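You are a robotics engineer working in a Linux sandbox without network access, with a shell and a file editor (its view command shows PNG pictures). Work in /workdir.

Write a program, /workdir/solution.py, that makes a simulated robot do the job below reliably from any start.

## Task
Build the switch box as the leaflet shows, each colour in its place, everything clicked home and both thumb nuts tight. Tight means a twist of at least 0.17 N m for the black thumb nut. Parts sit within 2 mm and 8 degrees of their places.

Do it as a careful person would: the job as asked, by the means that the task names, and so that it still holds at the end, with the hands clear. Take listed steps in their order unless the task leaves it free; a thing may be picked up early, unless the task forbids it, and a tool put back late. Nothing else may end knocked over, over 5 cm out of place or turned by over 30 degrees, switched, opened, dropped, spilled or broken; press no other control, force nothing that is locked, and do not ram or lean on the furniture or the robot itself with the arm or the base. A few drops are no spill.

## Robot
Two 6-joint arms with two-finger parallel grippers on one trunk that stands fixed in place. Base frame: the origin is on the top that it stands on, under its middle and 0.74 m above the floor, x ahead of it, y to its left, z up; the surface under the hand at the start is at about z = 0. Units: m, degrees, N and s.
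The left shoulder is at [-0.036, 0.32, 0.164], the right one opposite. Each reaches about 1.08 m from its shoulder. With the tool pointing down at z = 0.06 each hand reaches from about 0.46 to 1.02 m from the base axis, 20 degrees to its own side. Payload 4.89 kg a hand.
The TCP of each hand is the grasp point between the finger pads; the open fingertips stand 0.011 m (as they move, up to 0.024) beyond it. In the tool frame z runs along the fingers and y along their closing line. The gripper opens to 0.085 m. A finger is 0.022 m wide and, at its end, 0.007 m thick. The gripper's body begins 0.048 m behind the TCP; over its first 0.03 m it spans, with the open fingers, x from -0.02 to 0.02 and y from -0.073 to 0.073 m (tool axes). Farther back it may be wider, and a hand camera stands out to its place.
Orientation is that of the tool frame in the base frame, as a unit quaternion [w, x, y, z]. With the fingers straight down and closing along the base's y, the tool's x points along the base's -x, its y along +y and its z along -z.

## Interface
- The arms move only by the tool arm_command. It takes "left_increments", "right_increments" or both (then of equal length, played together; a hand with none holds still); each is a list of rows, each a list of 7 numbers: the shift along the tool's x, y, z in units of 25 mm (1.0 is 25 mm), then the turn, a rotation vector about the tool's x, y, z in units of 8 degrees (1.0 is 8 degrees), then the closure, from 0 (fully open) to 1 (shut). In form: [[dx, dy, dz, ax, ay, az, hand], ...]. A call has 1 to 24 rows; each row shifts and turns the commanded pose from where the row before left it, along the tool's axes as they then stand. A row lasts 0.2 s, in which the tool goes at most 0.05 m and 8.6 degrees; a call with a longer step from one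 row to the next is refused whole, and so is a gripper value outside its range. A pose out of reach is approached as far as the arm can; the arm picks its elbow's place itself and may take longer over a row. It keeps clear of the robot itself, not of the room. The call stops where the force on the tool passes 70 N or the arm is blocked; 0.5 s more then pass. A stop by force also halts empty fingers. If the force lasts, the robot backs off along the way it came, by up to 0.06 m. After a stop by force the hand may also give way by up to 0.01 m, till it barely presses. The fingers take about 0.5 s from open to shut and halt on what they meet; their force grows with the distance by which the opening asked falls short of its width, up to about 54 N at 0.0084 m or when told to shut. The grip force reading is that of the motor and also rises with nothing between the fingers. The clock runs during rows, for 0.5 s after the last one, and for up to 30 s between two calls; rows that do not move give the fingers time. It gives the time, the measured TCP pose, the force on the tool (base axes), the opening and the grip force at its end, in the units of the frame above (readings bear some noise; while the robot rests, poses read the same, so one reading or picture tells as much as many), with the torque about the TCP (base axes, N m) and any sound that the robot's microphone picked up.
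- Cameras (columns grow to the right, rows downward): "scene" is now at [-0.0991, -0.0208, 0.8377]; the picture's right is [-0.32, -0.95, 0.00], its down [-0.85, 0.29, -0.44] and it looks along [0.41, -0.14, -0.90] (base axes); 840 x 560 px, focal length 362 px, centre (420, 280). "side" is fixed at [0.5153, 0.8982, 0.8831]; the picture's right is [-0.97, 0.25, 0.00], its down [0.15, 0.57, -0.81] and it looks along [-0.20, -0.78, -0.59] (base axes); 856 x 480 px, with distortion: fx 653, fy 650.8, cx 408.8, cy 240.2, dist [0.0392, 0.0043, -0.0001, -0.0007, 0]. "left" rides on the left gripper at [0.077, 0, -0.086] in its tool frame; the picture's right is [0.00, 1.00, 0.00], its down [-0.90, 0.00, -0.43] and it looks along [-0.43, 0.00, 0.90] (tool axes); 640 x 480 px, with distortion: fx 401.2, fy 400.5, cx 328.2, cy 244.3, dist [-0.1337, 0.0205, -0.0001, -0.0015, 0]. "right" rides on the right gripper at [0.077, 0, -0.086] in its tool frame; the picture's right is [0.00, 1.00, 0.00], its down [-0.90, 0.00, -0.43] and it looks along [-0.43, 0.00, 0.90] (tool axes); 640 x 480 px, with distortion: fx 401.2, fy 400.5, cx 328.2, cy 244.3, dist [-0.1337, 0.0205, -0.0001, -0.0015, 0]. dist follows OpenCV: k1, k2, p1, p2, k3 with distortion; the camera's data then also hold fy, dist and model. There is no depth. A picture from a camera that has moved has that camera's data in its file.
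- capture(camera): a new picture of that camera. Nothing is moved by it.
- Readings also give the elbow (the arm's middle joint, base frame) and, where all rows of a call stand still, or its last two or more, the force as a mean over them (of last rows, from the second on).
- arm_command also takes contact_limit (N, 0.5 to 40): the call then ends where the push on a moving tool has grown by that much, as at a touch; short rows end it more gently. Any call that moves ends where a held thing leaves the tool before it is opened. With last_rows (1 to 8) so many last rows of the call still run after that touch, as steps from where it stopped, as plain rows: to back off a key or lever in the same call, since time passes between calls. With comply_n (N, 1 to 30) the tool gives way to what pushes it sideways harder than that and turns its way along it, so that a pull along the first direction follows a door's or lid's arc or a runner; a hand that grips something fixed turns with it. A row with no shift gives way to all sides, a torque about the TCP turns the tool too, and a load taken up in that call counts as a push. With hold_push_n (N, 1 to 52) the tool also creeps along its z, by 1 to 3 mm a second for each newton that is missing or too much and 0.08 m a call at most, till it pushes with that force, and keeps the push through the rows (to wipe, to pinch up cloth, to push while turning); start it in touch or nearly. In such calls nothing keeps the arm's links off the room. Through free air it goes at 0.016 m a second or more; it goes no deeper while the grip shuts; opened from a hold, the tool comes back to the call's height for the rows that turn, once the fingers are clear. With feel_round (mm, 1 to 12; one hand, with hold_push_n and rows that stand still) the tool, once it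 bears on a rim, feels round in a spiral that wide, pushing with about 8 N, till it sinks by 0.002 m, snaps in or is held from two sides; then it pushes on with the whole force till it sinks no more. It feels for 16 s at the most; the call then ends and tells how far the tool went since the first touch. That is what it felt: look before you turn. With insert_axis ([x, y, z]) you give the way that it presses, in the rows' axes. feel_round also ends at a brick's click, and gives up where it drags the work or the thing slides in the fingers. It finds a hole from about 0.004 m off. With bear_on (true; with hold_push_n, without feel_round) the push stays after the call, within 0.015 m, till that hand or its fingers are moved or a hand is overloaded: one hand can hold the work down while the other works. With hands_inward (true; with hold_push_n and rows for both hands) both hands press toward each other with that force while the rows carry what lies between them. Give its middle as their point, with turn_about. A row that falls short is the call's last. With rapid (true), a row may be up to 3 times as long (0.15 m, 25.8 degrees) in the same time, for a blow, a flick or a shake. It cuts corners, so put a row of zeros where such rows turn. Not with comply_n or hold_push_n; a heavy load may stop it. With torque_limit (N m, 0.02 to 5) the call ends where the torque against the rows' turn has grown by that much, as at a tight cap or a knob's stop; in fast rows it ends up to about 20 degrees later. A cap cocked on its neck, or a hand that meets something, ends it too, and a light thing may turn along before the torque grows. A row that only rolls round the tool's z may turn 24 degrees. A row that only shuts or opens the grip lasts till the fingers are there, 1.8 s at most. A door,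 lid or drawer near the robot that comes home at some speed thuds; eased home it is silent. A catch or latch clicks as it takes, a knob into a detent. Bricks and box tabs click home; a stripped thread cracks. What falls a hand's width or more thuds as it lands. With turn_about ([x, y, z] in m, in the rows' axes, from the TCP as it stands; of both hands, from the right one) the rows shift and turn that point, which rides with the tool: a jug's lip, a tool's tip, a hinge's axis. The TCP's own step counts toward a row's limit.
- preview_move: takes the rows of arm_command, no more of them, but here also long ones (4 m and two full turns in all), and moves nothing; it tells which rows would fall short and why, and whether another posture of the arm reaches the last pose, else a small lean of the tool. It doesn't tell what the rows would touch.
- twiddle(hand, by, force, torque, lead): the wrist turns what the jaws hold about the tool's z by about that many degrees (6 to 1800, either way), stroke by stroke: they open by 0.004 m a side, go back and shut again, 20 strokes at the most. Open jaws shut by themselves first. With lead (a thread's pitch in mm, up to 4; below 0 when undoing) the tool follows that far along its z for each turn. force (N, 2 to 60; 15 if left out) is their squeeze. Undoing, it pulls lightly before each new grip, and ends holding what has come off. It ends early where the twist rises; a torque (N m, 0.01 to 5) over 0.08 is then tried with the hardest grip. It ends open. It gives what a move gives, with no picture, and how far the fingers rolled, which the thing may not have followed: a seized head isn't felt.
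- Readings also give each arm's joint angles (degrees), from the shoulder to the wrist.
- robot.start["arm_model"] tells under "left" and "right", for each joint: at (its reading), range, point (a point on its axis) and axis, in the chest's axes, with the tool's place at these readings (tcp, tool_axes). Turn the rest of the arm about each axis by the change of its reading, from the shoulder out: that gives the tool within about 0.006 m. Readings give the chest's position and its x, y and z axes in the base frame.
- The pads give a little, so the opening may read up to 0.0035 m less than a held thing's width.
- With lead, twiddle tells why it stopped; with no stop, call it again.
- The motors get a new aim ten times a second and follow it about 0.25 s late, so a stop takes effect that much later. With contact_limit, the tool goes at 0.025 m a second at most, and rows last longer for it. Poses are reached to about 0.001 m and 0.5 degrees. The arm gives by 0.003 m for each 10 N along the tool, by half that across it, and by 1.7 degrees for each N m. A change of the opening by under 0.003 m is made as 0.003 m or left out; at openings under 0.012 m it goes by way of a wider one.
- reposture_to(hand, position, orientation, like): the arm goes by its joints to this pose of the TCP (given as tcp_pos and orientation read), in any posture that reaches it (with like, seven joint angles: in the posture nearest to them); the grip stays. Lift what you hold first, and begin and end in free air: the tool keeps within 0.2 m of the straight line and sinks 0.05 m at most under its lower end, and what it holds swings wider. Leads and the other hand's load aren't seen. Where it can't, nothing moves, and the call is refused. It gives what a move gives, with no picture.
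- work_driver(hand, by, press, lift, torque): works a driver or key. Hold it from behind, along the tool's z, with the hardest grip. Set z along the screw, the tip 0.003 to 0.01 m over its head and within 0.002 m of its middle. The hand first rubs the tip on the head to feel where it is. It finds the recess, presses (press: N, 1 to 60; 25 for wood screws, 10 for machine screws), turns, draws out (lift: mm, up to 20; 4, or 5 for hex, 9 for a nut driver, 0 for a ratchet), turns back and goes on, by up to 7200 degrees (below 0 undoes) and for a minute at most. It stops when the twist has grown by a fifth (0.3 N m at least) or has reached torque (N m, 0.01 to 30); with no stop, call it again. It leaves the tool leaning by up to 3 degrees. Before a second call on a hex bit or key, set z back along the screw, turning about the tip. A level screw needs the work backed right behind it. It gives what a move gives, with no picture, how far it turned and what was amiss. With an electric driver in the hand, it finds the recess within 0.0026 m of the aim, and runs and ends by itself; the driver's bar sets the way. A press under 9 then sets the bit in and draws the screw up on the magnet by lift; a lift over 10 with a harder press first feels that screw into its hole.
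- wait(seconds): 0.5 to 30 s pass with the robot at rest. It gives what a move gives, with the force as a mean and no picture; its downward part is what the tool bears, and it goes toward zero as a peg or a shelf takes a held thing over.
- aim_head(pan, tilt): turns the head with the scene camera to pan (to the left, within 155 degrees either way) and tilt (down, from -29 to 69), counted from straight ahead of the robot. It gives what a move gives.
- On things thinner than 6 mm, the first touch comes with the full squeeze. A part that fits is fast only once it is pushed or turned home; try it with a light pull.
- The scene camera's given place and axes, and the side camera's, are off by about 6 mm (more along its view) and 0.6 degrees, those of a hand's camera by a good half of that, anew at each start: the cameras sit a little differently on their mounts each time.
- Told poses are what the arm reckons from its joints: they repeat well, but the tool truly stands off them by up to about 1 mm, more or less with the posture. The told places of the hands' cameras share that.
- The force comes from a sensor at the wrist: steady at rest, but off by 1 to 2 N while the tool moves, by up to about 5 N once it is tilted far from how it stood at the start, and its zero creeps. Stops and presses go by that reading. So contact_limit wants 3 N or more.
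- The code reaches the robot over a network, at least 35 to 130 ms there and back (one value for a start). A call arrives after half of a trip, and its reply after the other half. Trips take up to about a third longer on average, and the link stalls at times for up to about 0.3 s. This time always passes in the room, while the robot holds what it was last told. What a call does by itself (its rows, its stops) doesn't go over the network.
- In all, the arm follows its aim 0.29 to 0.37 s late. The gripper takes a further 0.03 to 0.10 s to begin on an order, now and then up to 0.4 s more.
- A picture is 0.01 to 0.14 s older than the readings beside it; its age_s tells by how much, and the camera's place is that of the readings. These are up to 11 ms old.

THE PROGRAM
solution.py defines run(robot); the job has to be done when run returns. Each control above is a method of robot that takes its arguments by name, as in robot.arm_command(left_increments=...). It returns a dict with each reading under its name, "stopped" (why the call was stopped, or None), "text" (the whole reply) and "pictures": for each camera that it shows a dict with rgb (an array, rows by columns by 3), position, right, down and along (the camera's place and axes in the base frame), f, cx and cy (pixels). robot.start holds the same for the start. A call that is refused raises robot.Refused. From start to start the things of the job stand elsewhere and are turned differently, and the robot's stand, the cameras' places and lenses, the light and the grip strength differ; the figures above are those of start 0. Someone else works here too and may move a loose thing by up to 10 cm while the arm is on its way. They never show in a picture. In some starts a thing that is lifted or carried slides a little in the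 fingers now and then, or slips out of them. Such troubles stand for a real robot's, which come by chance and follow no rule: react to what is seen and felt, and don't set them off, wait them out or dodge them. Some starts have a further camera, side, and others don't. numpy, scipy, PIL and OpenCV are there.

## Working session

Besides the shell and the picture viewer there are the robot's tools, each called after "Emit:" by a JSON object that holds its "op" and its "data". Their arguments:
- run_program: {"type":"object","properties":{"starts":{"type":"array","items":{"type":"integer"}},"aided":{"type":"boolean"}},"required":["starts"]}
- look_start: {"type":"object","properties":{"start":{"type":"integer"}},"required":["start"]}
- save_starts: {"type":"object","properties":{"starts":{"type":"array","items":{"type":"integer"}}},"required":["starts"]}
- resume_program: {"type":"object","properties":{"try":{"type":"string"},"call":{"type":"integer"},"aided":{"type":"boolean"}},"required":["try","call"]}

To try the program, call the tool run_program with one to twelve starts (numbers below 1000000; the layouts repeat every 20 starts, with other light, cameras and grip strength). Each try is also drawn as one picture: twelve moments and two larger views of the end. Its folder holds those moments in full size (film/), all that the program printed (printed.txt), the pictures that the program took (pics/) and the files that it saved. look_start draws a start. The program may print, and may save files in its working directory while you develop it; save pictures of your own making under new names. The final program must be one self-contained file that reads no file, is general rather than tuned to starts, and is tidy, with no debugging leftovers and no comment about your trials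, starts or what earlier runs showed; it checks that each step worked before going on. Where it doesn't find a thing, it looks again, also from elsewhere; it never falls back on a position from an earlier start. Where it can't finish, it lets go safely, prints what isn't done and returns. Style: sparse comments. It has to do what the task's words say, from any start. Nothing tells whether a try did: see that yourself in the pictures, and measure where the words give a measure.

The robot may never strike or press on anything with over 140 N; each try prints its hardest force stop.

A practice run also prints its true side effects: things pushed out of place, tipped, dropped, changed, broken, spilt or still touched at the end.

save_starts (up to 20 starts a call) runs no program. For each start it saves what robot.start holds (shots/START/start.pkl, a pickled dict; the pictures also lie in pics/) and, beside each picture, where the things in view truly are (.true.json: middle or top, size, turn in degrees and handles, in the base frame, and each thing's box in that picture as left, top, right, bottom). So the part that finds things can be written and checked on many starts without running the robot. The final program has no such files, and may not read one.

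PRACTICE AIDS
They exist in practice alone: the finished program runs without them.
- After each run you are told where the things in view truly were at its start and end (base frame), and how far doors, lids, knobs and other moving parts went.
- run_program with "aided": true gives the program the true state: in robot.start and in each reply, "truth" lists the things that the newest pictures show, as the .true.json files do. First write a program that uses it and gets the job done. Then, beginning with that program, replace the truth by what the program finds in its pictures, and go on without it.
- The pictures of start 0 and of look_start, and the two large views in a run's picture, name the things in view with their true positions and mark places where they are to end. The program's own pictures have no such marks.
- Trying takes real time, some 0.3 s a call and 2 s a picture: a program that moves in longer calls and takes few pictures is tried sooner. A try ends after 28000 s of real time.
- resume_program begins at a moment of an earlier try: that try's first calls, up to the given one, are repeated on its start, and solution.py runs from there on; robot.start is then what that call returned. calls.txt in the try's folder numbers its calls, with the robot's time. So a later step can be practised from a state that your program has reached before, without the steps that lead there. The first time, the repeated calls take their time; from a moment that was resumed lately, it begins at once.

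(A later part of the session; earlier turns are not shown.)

```bash
cd /workdir; cat src/g_bench.py src/h_grasp.py
```

```text
# ---------------------------------------------------------------- looking

SURVEY = {'left': [(0.42, 0.12), (0.47, 0.4), (0.22, 0.25), (0.15, 0.05), (0.33, -0.05), (0.14, -0.17), (0.3, -0.27)],
          'right': [(0.15, -0.62), (0.35, -0.6), (0.53, -0.42), (0.27, -0.45), (0.13, -0.27), (0.32, -0.22), (0.52, -0.17)]}
RING = np.array([turn(Z, a) @ X for a in range(0, 360, 30)] + [0 * X])


class Bench(Cell):
    """The things of the job and where they are."""

    def __init__(self, robot):
        super().__init__(robot)
        self.chassis, self.cover, self.tray = Thing('chassis', CHASSIS), Thing('cover', COVER, seat=(0, 0, PLATE)), Thing('tray', TRAY)
        self.chassis.placed = True
        self.parts = make_parts()
        self.things = [self.chassis, self.cover, self.tray, *self.parts]
        self.mat = None

    @property
    def base(self):
        """What the next part goes onto."""
        return self.cover if self.cover.placed else self.chassis

    def set_base(self, T):
        box = T @ inv(self.base.seat)
        for thing in self.things:
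            if thing.placed:
                thing.T = box @ thing.seat

    def home(self, thing):
        return self.chassis.T @ thing.seat

    def stands(self):
        return [t for t in (self.tray, self.chassis, self.cover) if t.T is not None and t.grip is None]

    def look(self, hand, points, distance, ways=None, costs=0.0, opening=None, then=(), beside=()):
        """A picture of the points from the handiest of many viewpoints, from above unless ways are given.

        Then are the poses that this hand takes next; beside those that the other one takes meanwhile.
        """
        if ways is None:
            ways = unit(Z + self.random.normal(size=(600, 3)) * self.random.uniform(0.02, 0.3, (600, 1)))
            costs = 4 * slant(ways, Z)
        sight = hand.mount[:3, :3] @ unit([0, -0.2, 1])
        R = axes(self.random.normal(size=ways.shape), -ways) @ axes(Y, sight).T
        eyes = points.mean(0) + distance * ways
        T = frame(R, eyes - R @ hand.mount[:3, 3])
        q = hand.linkage.inverse(T)
        costs = costs + effort(q, hand.linkage.inverse(then[0]) if len(then) else hand.joints)
        order = np.argsort(costs)[:np.isfinite(costs).sum()]
        width = hand.width if opening is None else opening
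        body, room, good = hand.body() + gripper(width), self.obstacles(), []
        stills = [hand.other.linkage.inverse(pose) for pose in beside]
        if not stills:
            ends = hand.linkage.inverse(np.array([T[order[0]], *then])) if len(order) else hand.joints[None]
            stills = [max(PARKED[::4], key=lambda still: self.mutual_gap(hand, ends, body, still, hand.other.body()).sum())]
        for first in range(0, len(order), 60):
            some = order[first:first + 60]
            gap = self.free(hand, q[some], body, room)
            for still in stills:
                gap = np.minimum(gap, self.mutual_gap(hand, q[some], body, still, hand.other.body()))
            good += list(some[gap > 0.003])
            if len(good) >= 25:
                break
        tall = room[room.c[:, 2] + room.reach()[:, 2] > points[:, 2].max() + 0.005]
        good = sorted(good[:25], key=lambda k: costs[k] + 300 * (hand.screens(q[k], width) + tall).hide(eyes[k], points).mean())
        for k in good[:3]:
            loads = [h.load for h in self.hands]
            try:
                self.travel(hand, T[k], opening, then, 1, together=len(beside) > 0)
                return hand.picture()
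            except Trouble:
                if loads != [h.load for h in self.hands]:
                    raise
        return None

    def overlook(self, spot, distance=0.4):
        """A wide picture of a spot, by an empty hand if one gets there."""
        for hand in sorted(self.hands, key=lambda h: (h.load is not None, abs(norm(spot[:2] - h.linkage.base[:2]) - 0.5))):
            self.step_aside(hand.other, hand.joints[None], hand.body(), (0.15, 0.05))
            if view := self.look(hand, spot * [1, 1, 0] + 0.1 * RING, distance, opening=None if hand.load else 0.085):
                return view
        raise Trouble('no view')

    def survey(self):
        """Pictures of the whole bench."""
        views = []
        for hand in self.hands:
            clear = np.array([[10, 0, 100, 100, 90, 0], [60, 30, 70, 100, 90, 0]], float)
            if hand.other.joints[0] > -40:
                self.step_aside(hand.other, clear, hand.body(), (0.2, 0.1, 0.0))
            own = [self.look(hand, np.array([x, y, 0]) + 0.12 * RING, 0.42, opening=None if hand.load else opening)
                   for (x, y), opening in zip(SURVEY[hand.name], itertools.cycle((0.085, 0.05, 0.085, 0.02)))]
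            own = [view for view in own if view]
            if hand.mat is None:
                hand.calibrate(own[:5])
            for view in own:
                view.T, view.mat = view.tool @ hand.mount, hand.mat
            views += own
        return views

    def find_stands(self, views):
        installed = self.clutter(*[t for t in self.things if not t.placed or t is self.base or t is self.chassis])
        searches = [(self.chassis, 0.008, range(0, 180, 5), 0.7), (self.cover, DECK * MM, range(0, 180, 5), 0.7),
                    (self.tray, FOAM * MM, range(0, 180, 6), 0.3)]
        for thing, height, yaws, left in searches[self.cover.placed:]:
            if thing.grip is None:
                merit, T = find_large(thing.shape, views, height, yaws, high=(0.7, left), z=thing.placed * thing.seat[2, 3], clutter=installed)
                if merit > 0.3 and thing is self.base:
                    self.set_base(T)
                elif merit > 0.3:
                    thing.T = T

    def furnish(self, views):
        """Boxes for the wall, the leaflet and whatever else stands at the back; also where the mat is."""
        self.mat = Chart(views, (0, -0.8), (0.8, 0.7), 0.005, 0.0)
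        merit, sheet = find_large(LEAFLET, views, 0, range(-12, 13, 3), (0.35, -0.5), pattern=Shape([('grey', block(0, 60, -210, 210, 0, 1))]))
        if merit < 0.25:
            return
        points = self.mat.points
        clear = ndimage.binary_opening(self.mat.clear > 0.4, np.ones((3, 3)))
        wall = np.percentile((clear * points[..., 0]).max(0), 90) / MM
        known = (abs(apply(inv(sheet), points)[..., 1]) < 0.22) | (floor(self.stands(), points, 0.02) > 0)
        taken = ndimage.binary_opening(~clear & ~known, np.ones((9, 9))) & (points[..., 0] > 0.52)
        fronts = np.where(taken, points[..., 0], 1).min(0) / MM
        rows = [[fronts[k:k + 4].min() - 5, 1000, y - 5, y + 20, 0, 140] for k in range(0, len(fronts), 4) for y in [points[0, k, 1] / MM]]
        rows = [row for row in rows if row[0] < wall] + [[wall, 1000, -1500, 1500, 0, 1500], [400, 1000, 550, 1500, 0, 280],
                                                         [400, 1000, -1500, -800, 0, 280], [0, 400, 470, 1500, 0, 35]]
        slope = frame(turn(Y, np.degrees(np.arctan2(149, 257))))
        self.furniture = (Boxes.spans(rows) + Boxes.spans([-2, 120, -214, 214, 0, 300]).at(sheet @ slope)
                          + Boxes.spans([145, 300, -214, 214, 0, 260]).at(sheet))

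    def spot_parts(self, parts, views, low, high, pitch, least=0.0, aloft=False):
        """Search an area for these parts; each takes its best candidate that no better one has claimed."""
        stands = [t for t in self.stands() if aloft or t is self.tray]
        chart = Chart(views, low, high, pitch, lambda p: floor(stands, p, 0.004) + 0.01)
        cells = np.moveaxis((chart.points[..., :2] - self.mat.low) / self.mat.pitch, -1, 0)
        where = ndimage.map_coordinates(cv2.blur(self.mat.clear, (13, 13)), cells, order=0) > 0.3
        where |= floor(self.stands(), chart.points, 0.01) > 0
        where &= floor([t for t in self.stands() if t not in stands], chart.points, 0.002) == 0
        found, by_shape = [], {}
        for part in parts:
            if part.shape not in by_shape:
                count = 8 if part.kind in ('nut', 'relay', 'meter') else 5
                by_shape[part.shape] = candidates(part, views, chart, stands, where, count, least)
            found += [(merit, T, part) for merit, T in by_shape[part.shape]]
        taken, spotted = self.clutter(*parts, self.tray), {}
        for merit, T, part in sorted(found, key=lambda f: -f[0]):
            boxes = part.shape.boxes.at(T)
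            if part not in spotted and boxes.gaps(taken).min() > -0.0035:
                spotted[part] = merit, T
                taken += boxes
        return spotted

    def take_stock(self, thorough=False):
        """Look over the whole bench and find all that is still loose."""
        views = self.survey()
        self.find_stands(views)
        if self.chassis.T is None or self.cover.T is None:
            raise Trouble('the chassis or the cover is not in sight')
        if self.mat is None:
            self.furnish(views)
        loose = [part for part in self.parts if not part.placed and part.grip is None]
        spotted = self.spot_parts(loose, views, (0, -0.72), (0.68, 0.46), 0.002, 0.0 if thorough else 0.9, thorough)
        for part in loose:
            merit, T = spotted.get(part, (0, None))
            part.T = T if merit > 0.12 else None

    def locate(self, thing, views, reach, least=0.3):
        """Find a thing within reach of where it was; tells whether it is there."""
        low, high = thing.centre[:2] - reach, thing.centre[:2] + reach
        if thing is self.cover:
            merit, T = find_large(COVER, views, DECK * MM, range(0, 180, 5), low - 0.15, high + 0.15)
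        else:
            merit, T = self.spot_parts([thing], views, low, high, 0.001 if reach < 0.06 else 0.0015, aloft=True).get(thing, (0, None))
            home, clutter = self.home(thing), self.clutter(thing, self.tray)
            seated = [moved(home, up * MM * Z) for up in (1, 4, 8) if norm((home[:3, 3] - thing.centre)[:2]) < reach]
            again = [refine(views, thing.shape, guess, LOOSE, clutter) for guess in (thing.T, *seated)]
            merit, T = max([(merit, T)] + [(0.9 * rating, pose) for rating, pose in again], key=lambda f: f[0])
        if merit > least:
            thing.T = T
        return merit > least

    def search(self, thing):
        """Look for a thing that is not where it was, first from above that place and then everywhere."""
        if thing.T is not None:
            view = self.overlook(thing.centre)
            if self.tray.T is not None and norm(thing.centre - self.tray.centre) < 0.15:
                merit, T = find_large(TRAY, [view], FOAM * MM, range(0, 180, 6), self.tray.centre[:2] - 0.25, self.tray.centre[:2] + 0.25)
                self.tray.T = T if merit > 0.5 else self.tray.T
            if self.locate(thing, [view], 0.16):
                return
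        self.take_stock(thorough=True)
        if thing.T is None:
            raise Trouble('it is not in sight')

    def register(self, view, spread=(2, 2, 1.5, 0.3, 0.3, 1)):
        """The pose of the base as this picture has it, and the share of its edges met."""
        screens = view.screens + self.clutter(self.chassis, self.base, *[p for p in self.parts[:5] if self.cover.placed])
        screens = sum((hand.body().at(hand.pose)[len(gripper(0)):] for hand in self.hands), screens)
        wide = int(2 + spread[0] / norm(view.eye - self.base.centre))
        return fit([(view, self.base.shape, np.eye(4), screens)], self.base.T, spread, wide)

    def track(self, view):
        """Keep up with the box, which slides a little under each push and may have been moved."""
        T, share = self.register(view, (6, 6, 1, 0.3, 0.3, 3))
        if share < 0.45:
            views = [view, self.overlook(self.base.centre)]
            self.find_stands(views)
            raise Trouble('the box is not where it was')
        self.set_base(T)


# ---------------------------------------------------------------- choosing grips

# For setting each kind in: the closing line, the width there, the height of the fingertips on the thing, how far
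# above its seat it meets the rim and how far above it the fingers have to let go (mm).
Fit = collections.namedtuple('Fit', 'across width tips entry stop')
FITS = {'fuse': Fit(X, 4.9, 6.8, 6.4, 0), 'relay': Fit(Y, 15, 12.5, 7.3, 0), 'cover': Fit(Y, 56, 36, 13.2, 0),
        'nut': Fit(Y, 24.7, 7, 10.8, 4), 'meter': Fit(Y, 28.9, -2.5, 17.3, 3.5), 'rocker': Fit(Y, 20.9, -4, 14, 5),
        'lamp': Fit(Y, 10.7, 3.2, 17.1, 0)}
Pick = collections.namedtuple('Pick', 'hand grip width opening')


def spins(thing, step=90):
    """The turns that leave a thing as it is."""
    return [frame(turn(Z, a)) for a in (range(0, 360, step) if thing.round else [0])]


def final_grips(thing, step=90):
    """Poses of a thing in the tool frame from which it can be set in."""
    way = FITS[thing.kind]
    tools = [frame(axes(k * way.across, -Z), (way.tips * MM + tip(way.width * MM)) * Z) for k in ((1,) if thing.round else (1, -1))]
    return [inv(spin @ tool) for spin in spins(thing, step) for tool in tools]


def squared(thing, T, line):
    """The same pose of a round thing, with its y axis as near to the line as can be."""
    return frame(axes(line + 1e-6 * T[:3, 1], T[:3, 2]), T[:3, 3]) if thing.round else T


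def centred(thing, grip):
    """A grip as flat pads force it: square to the closing line and in its middle."""
    grip = squared(thing, grip, Y)
    line = grip[:3, np.argmax(abs(grip[1, :3]))]
    R = expm(cross(line * np.sign(line[1]), Y)) @ grip[:3, :3]
    return frame(R, apply(grip, thing.shape.middle) * [1, 0, 1] - R @ thing.shape.middle)


def pinch(thing, R, tips):
    """Width and bearing area for pads with axes R whose ends lie at tips, all in the thing's frame."""
    k = int(abs(R[1, 1]) > abs(R[0, 1]))
    boxes = thing.shape.boxes
    boxes = boxes[boxes.h.min(1) > 0.0006]
    pitch, low, high = thing.shape.radius / 40, thing.shape.points.min(0), thing.shape.points.max(0)
    u, z = np.meshgrid(np.arange(low[1 - k], high[1 - k], pitch), np.arange(low[2], high[2], pitch))
    u, z = u.reshape(-1, 1), z.reshape(-1, 1)
    half = np.sqrt(np.maximum(boxes.h[:, k] ** 2 - thing.round * u ** 2, 0))
    thick = 2 * (half * (abs(u - boxes.c[:, 1 - k]) < boxes.h[:, 1 - k]) * (abs(z - boxes.c[:, 2]) < boxes.h[:, 2])).max(1)
    points = (u * np.eye(3)[1 - k] + z * Z)[thick > 0] @ R
    thick, tips = thick[thick > 0], tips @ R
    inside = np.minimum(0.011 - abs(points[:, 0] - tips[:, :1]), tips[:, 2:] - points[:, 2])
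    width = (thick * (inside > -0.001)).max(1)
    return width.round(4), ((inside > 0.0003) & (thick > width[:, None] - 0.0003)).sum(1) * pitch ** 2


def room_between(thing, grips, width, final):
    """Room between the hands while one takes the thing from the other, for each grip of the giver."""
    span = FITS[thing.kind].width * MM
    taker = (gripper(span) + gripper(span + 0.01)).at([backed(inv(final), by) for by in (0, 0.03, 0.06)])
    return (gripper(width) + gripper(width + 0.01)).room(inv(grips), taker, 0.003)


class Planner(Bench):
    """Which hand takes a thing, how, and where the hands meet."""

    def reachable(self, hand, T, body, room):
        """Whether the arm can come to T along the tool's axis, whatever the other arm has to do for it."""
        q = hand.linkage.inverse(np.array([T, backed(T, 0.05)]))
        return bool(np.isfinite(q).all() and self.arm_gap(hand, q, body, room).min() > -0.004
                    and any(self.mutual_gap(hand, q, body, still, gripper(0.05)).min() > -0.005 for still in PARKED[::4]))

    def seat_pose(self, hand, thing, grip):
        """The tool pose that brings a thing in this grip home, or None."""
        way, room = FITS[thing.kind], self.obstacles(thing)
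        body = gripper(way.width * MM) + gripper(way.width * MM + 0.004)
        T = self.home(thing) @ np.array(spins(thing, 30 if thing.kind == 'nut' else 90)) @ inv(grip)
        gaps = (gripper(way.width * MM + 0.004)[:6] + body.grown(-0.003)).room(moved(T, (way.stop + 1) * MM * Z), room, 0.003)
        q = hand.linkage.inverse(T)
        costs = effort(q, hand.joints) + (thing.kind == 'nut') * 2 * abs(q[:, 5]) - 1e5 * gaps
        for k in np.argsort(costs)[:np.isfinite(costs).sum()]:
            if gaps[k] > -0.001 and all(self.reachable(hand, moved(T[k], up * Z), body, room) for up in (0, 0.04)):
                return T[k]
        return None

    def suits(self, hand, thing):
        """Whether the thing can be set in as this hand holds it."""
        way, tool = FITS[thing.kind], inv(thing.grip)
        ends = apply(tool, [(k * 0.011, 0, tip(way.width * MM)) for k in (-1, 1)]) / MM
        return (slant(tool[:3, 2], -Z) < 15 and abs(hand.width / MM - way.width) < 3.6 and abs(tool[:3, 1] @ way.across) > 0.98
                and -5 < ends[:, 2].min() - way.tips < 3.5 and self.seat_pose(hand, thing, thing.grip) is not None)

    def choose(self, thing, grips, widths, scores):
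        """Of these grips those that a hand can take where the thing lies, the best first."""
        room, scores = self.obstacles(thing), scores + 0.15 * self.setbacks * self.random.normal(size=len(scores))
        solid, T = room.widened(0.001) + TABLE, thing.T @ inv(grips)
        options = []
        for width in set(widths):
            which = np.flatnonzero(widths == width)
            for spare, bonus in ((0.025 if width > 0.05 else 0.011, 0), (0.005, -0.5)):
                body = gripper(width) + gripper(min(width + spare, 0.085))
                gaps = np.minimum(body.room(T[which], solid, 0.001), body.room(backed(T[which], 0.02), solid, 0.001))
                near = body.room(T[which], room, 0.006)
                for hand in self.hands:
                    q = hand.linkage.inverse(T[which])
                    costs = effort(q, hand.joints) / 400 + 3 * np.maximum(0.35 - norm(T[which, :2, 3] - hand.linkage.base[:2]), 0)
                    options += [(scores[k] + bonus + 30 * n - cost, Pick(hand, grips[k], width, min(width + spare, 0.085)))
                                for k, gap, n, cost in zip(which, gaps, near, costs) if gap > 0.0002 and np.isfinite(cost)]
                which = which[gaps <= 0.0002]
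                if not len(which):
                    break
        failed = collections.Counter()
        for _, pick in sorted(options, key=lambda option: -option[0]):
            key = pick.hand, pick.grip[:3, :3].round(2).tobytes()
            if failed[key] < 3 and self.reachable(pick.hand, thing.T @ inv(pick.grip), gripper(pick.opening), room):
                yield pick
            failed[key] += 1

    def side_grips(self, thing, tilt):
        """Grips from above for a thing as it lies, tilted so far about the closing line; with their widths and areas."""
        T = thing.T
        up, lowest = T[2, :3], apply(T, thing.shape.points)[:, 2].min()
        out = []
        for line, lean in itertools.product((X, Y), {tilt, -tilt}):
            if abs(line @ up) < 0.6:
                R = turn(line, lean) @ axes(cross(up, line), line)[:, [1, 2, 0]]
                R = R if R[:, 2] @ up < 0 else R * [-1, 1, -1]
                offsets = np.arange(-1, 1, 0.04) * (thing.shape.radius + 0.006)
                tips = thing.shape.middle + offsets[:, None] * R[:, 0]
                spare = apply(T, tips)[:, 2] - lowest - 0.0004 - abs(up @ R) @ (0.011, 0.0075 + thing.shape.size @ line / 2, 0)
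                backs = np.array([0, 1, 2.5, 5, 8, 12, 16]) * MM * max(1, thing.shape.radius / 0.04)
                tips = (tips + (spare / -(up @ R[:, 2]) - backs[:, None])[..., None] * R[:, 2]).reshape(-1, 3)
                width, area = pinch(thing, R, tips)
                depth = tips @ R[:, 2] - (thing.shape.points @ R[:, 2]).min()
                good = (area > 7e-6) & (width < 0.07) & (depth < 0.036)
                tools = frame(R, tips[good] - tip(width[good])[:, None] * R[:, 2])
                out += [(inv(tools @ frame(turn(Z, roll))), width[good], area[good]) for roll in (0, 180)]
        return [np.concatenate(column) for column in zip(*out)] if out else (np.zeros((0, 4, 4)), np.zeros(0), np.zeros(0))

    def plan(self, thing, steepest=30):
        """A pick that leads to the seat at once or by way of the other hand."""
        if thing.round:
            thing.T = squared(thing, thing.T, cross(Z, thing.T[:3, 2]))
        if thing.T[2, 2] > 0.75:
            finals = np.array(final_grips(thing, 15))
            level = -abs((thing.T @ inv(finals))[:, 2, 1])
            for pick in self.choose(thing, finals, np.full(len(finals), FITS[thing.kind].width * MM), level):
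                if self.seat_pose(pick.hand, thing, pick.grip) is not None:
                    return pick
        for tilt in range(0, steepest + 1, 15) if thing is not self.cover else ():
            grips, widths, areas = self.side_grips(thing, tilt)
            gaps = np.full(len(grips), -1.0)
            for width, final in itertools.product(set(widths), final_grips(thing)):
                gaps[widths == width] = np.maximum(gaps[widths == width], room_between(thing, grips[widths == width], width, final))
            good = gaps > 0.0012
            for pick in itertools.islice(self.choose(thing, grips[good], widths[good], (np.log(areas) + 150 * gaps)[good]), 9):
                if self.meeting(pick.hand, thing, pick.grip, pick.width):
                    return pick
        return None

    def any_pick(self, thing):
        """The best pick there is: failing a planned one, a firm one for moving the thing elsewhere."""
        if pick := self.plan(thing):
            return pick
        for tilt in (0, 15, 30, 45):
            grips, widths, areas = self.side_grips(thing, tilt)
            for pick in self.choose(thing, grips, widths, np.log(areas) - 30 * abs(grips[:, 0] @ [*thing.shape.middle, 1])):
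                return pick
        return None

    def meeting(self, giver, thing, grip, width, least=0.0011):
        """Where the other hand can take over: the giver's pose and the taker's grip, or None."""
        taker, room = giver.other, self.obstacles(thing)
        held, empty = gripper(width + 0.01), gripper(FITS[thing.kind].width * MM + 0.012)
        options = []
        for final in final_grips(thing):
            gap = room_between(thing, grip[None], width, final)[0]
            if gap > least and self.seat_pose(taker, thing, final) is not None:
                relative = grip @ inv(final)
                toward = -giver.linkage.side * Y + self.random.normal(size=(2000, 3)) * [0.5, 0, 0.2]
                R = axes(self.random.normal(size=toward.shape), toward) @ axes(X + 0.37 * Y, Z - relative[:3, 2] + 1e-3 * Y).T
                places = self.random.uniform((0.18, -0.25, 0.09), (0.42, 0.25, 0.3), toward.shape)
                T = frame(R, places - R @ grip[:3, 3])
                mine, theirs, back = giver.linkage.inverse(T), taker.linkage.inverse(T @ relative), taker.linkage.inverse(backed(T @ relative, 0.06))
                costs = (effort(mine, giver.joints) + effort(back, taker.joints) + 0 * theirs[:, 0] + 1000 * places[:, 2] - 3e4 * gap
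                         + 200 * np.maximum(T[:, 2, 2], (T @ relative)[:, 2, 2]) + 150 * over(self.chassis, places, 0.04))
                options += [(costs[k], T[k], final, mine[k], np.array([theirs[k], back[k]])) for k in np.flatnonzero(np.isfinite(costs))]
        options.sort(key=lambda option: option[0])
        for first in range(0, min(len(options), 480), 40):
            some = options[first:first + 40]
            for (_, T, final, mine, theirs), gap in zip(some, self.free(giver, np.array([option[3] for option in some]), held, room)):
                if gap > 0 and self.free(taker, theirs, empty, room).min() > 0 and self.mutual_gap(taker, theirs, empty, mine, held, False).min() > 0:
                    return T, final
        return None

    def handy_at(self, thing, T):
        """Whether a thing could be picked straight from above if it lay at T."""
        before, thing.T = thing.T, T
        pick, thing.T = self.plan(thing, 0), before
        return pick is not None

    def resting_places(self, hand, thing):
        """Tool poses that stand the held thing on a clear spot of the mat, in one of its steady stances if that can be."""
        room, body = self.obstacles(), gripper(min(hand.width + 0.012, 0.085))
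        spots = self.mat.points[ndimage.binary_erosion(self.mat.clear > 0.4, np.ones((9, 9)))]
        spots = spots[self.random.integers(len(spots), size=500)]
        spots = spots[np.argsort(norm(spots - (0.32, 0, 0)) - 4 * np.minimum(room.distance(spots) - thing.shape.radius, 0.05))[:20]]
        ups = [stance[2] for stance, _, _ in thing.stances] or [Z]
        ups += [turn(Z, a) @ up for up in ups * thing.round for a in (90, 180, 270)]
        for up in [up for up in ups if slant(up, -thing.grip[2, :3]) < 55] + [thing.T[2, :3]]:
            for x, y, _ in spots:
                stance = axes(X + 0.37 * Y + 0.2 * Z, up).T
                T = np.array([thing.resting(turn(Z, yaw) @ stance, x, y, 0) for yaw in range(0, 360, 30)]) @ inv(thing.grip)
                sunk = max(-body.room(T[0], TABLE)[0], 0)
                T = moved(T, sunk * Z)
                costs = effort(hand.linkage.inverse(T), hand.joints) + np.where(hand.body().room(T, room) > 0.008, 0, np.nan)
                if sunk < 0.004:
                    yield from itertools.islice((T[k] for k in np.argsort(costs)[:np.isfinite(costs).sum()] if self.reachable(hand, T[k], body, room)), 1)

    def drags(self, thing):
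        """Ways to draw a thing into the open under a shut fingertip: the hand, its pose on the thing and the shift."""
        room, boxes = self.obstacles(thing), thing.shape.boxes
        shifts = (RING[:-1] * np.array([0.025, 0.05, 0.075])[:, None, None]).reshape(-1, 3)
        level = boxes.grown(-0.0015).room(moved(thing.T, shifts * np.linspace(0.15, 1, 8)[:, None, None]), room + MAST).reshape(8, -1).min(0)
        ends = thing.centre + shifts
        space = np.minimum((room[room.c[:, 2] + room.reach()[:, 2] > thing.centre[2]] + MAST).distance(ends), 0.06)
        costs = 0.3 * norm(shifts) - space + np.maximum(0.16 - norm(ends[:, :2]), 0)
        shifts = [shifts[k] for k in np.argsort(costs) if level[k] > 0]
        shifts = sorted(shifts[:6], key=lambda shift: not self.handy_at(thing, moved(thing.T, shift))) + shifts[6:]
        spot = np.r_[thing.centre[:2], apply(thing.T, thing.shape.points)[:, 2].max()]
        for shift, tilt in itertools.product(shifts, (0, 20, -20, 40, -40)):
            R = np.array([turn(Z, yaw) @ DOWN @ turn(Y, tilt) for yaw in range(0, 360, 20)])
            T = frame(R, spot - R @ (-0.01 * np.sign(tilt), 0, tip(0)))
            gaps = gripper(0).room(moved(T[:, None], np.linspace(0, 1, 5)[:, None] * shift - 0.001 * Z), room, 0.01).reshape(len(T), -1).min(1)
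            for k, hand in itertools.product(np.argsort(-gaps)[:(gaps > 0.002).sum()], self.hands):
                if all(self.reachable(hand, pose, gripper(0), room) for pose in (T[k], moved(T[k], shift))):
                    yield hand, T[k], shift
```

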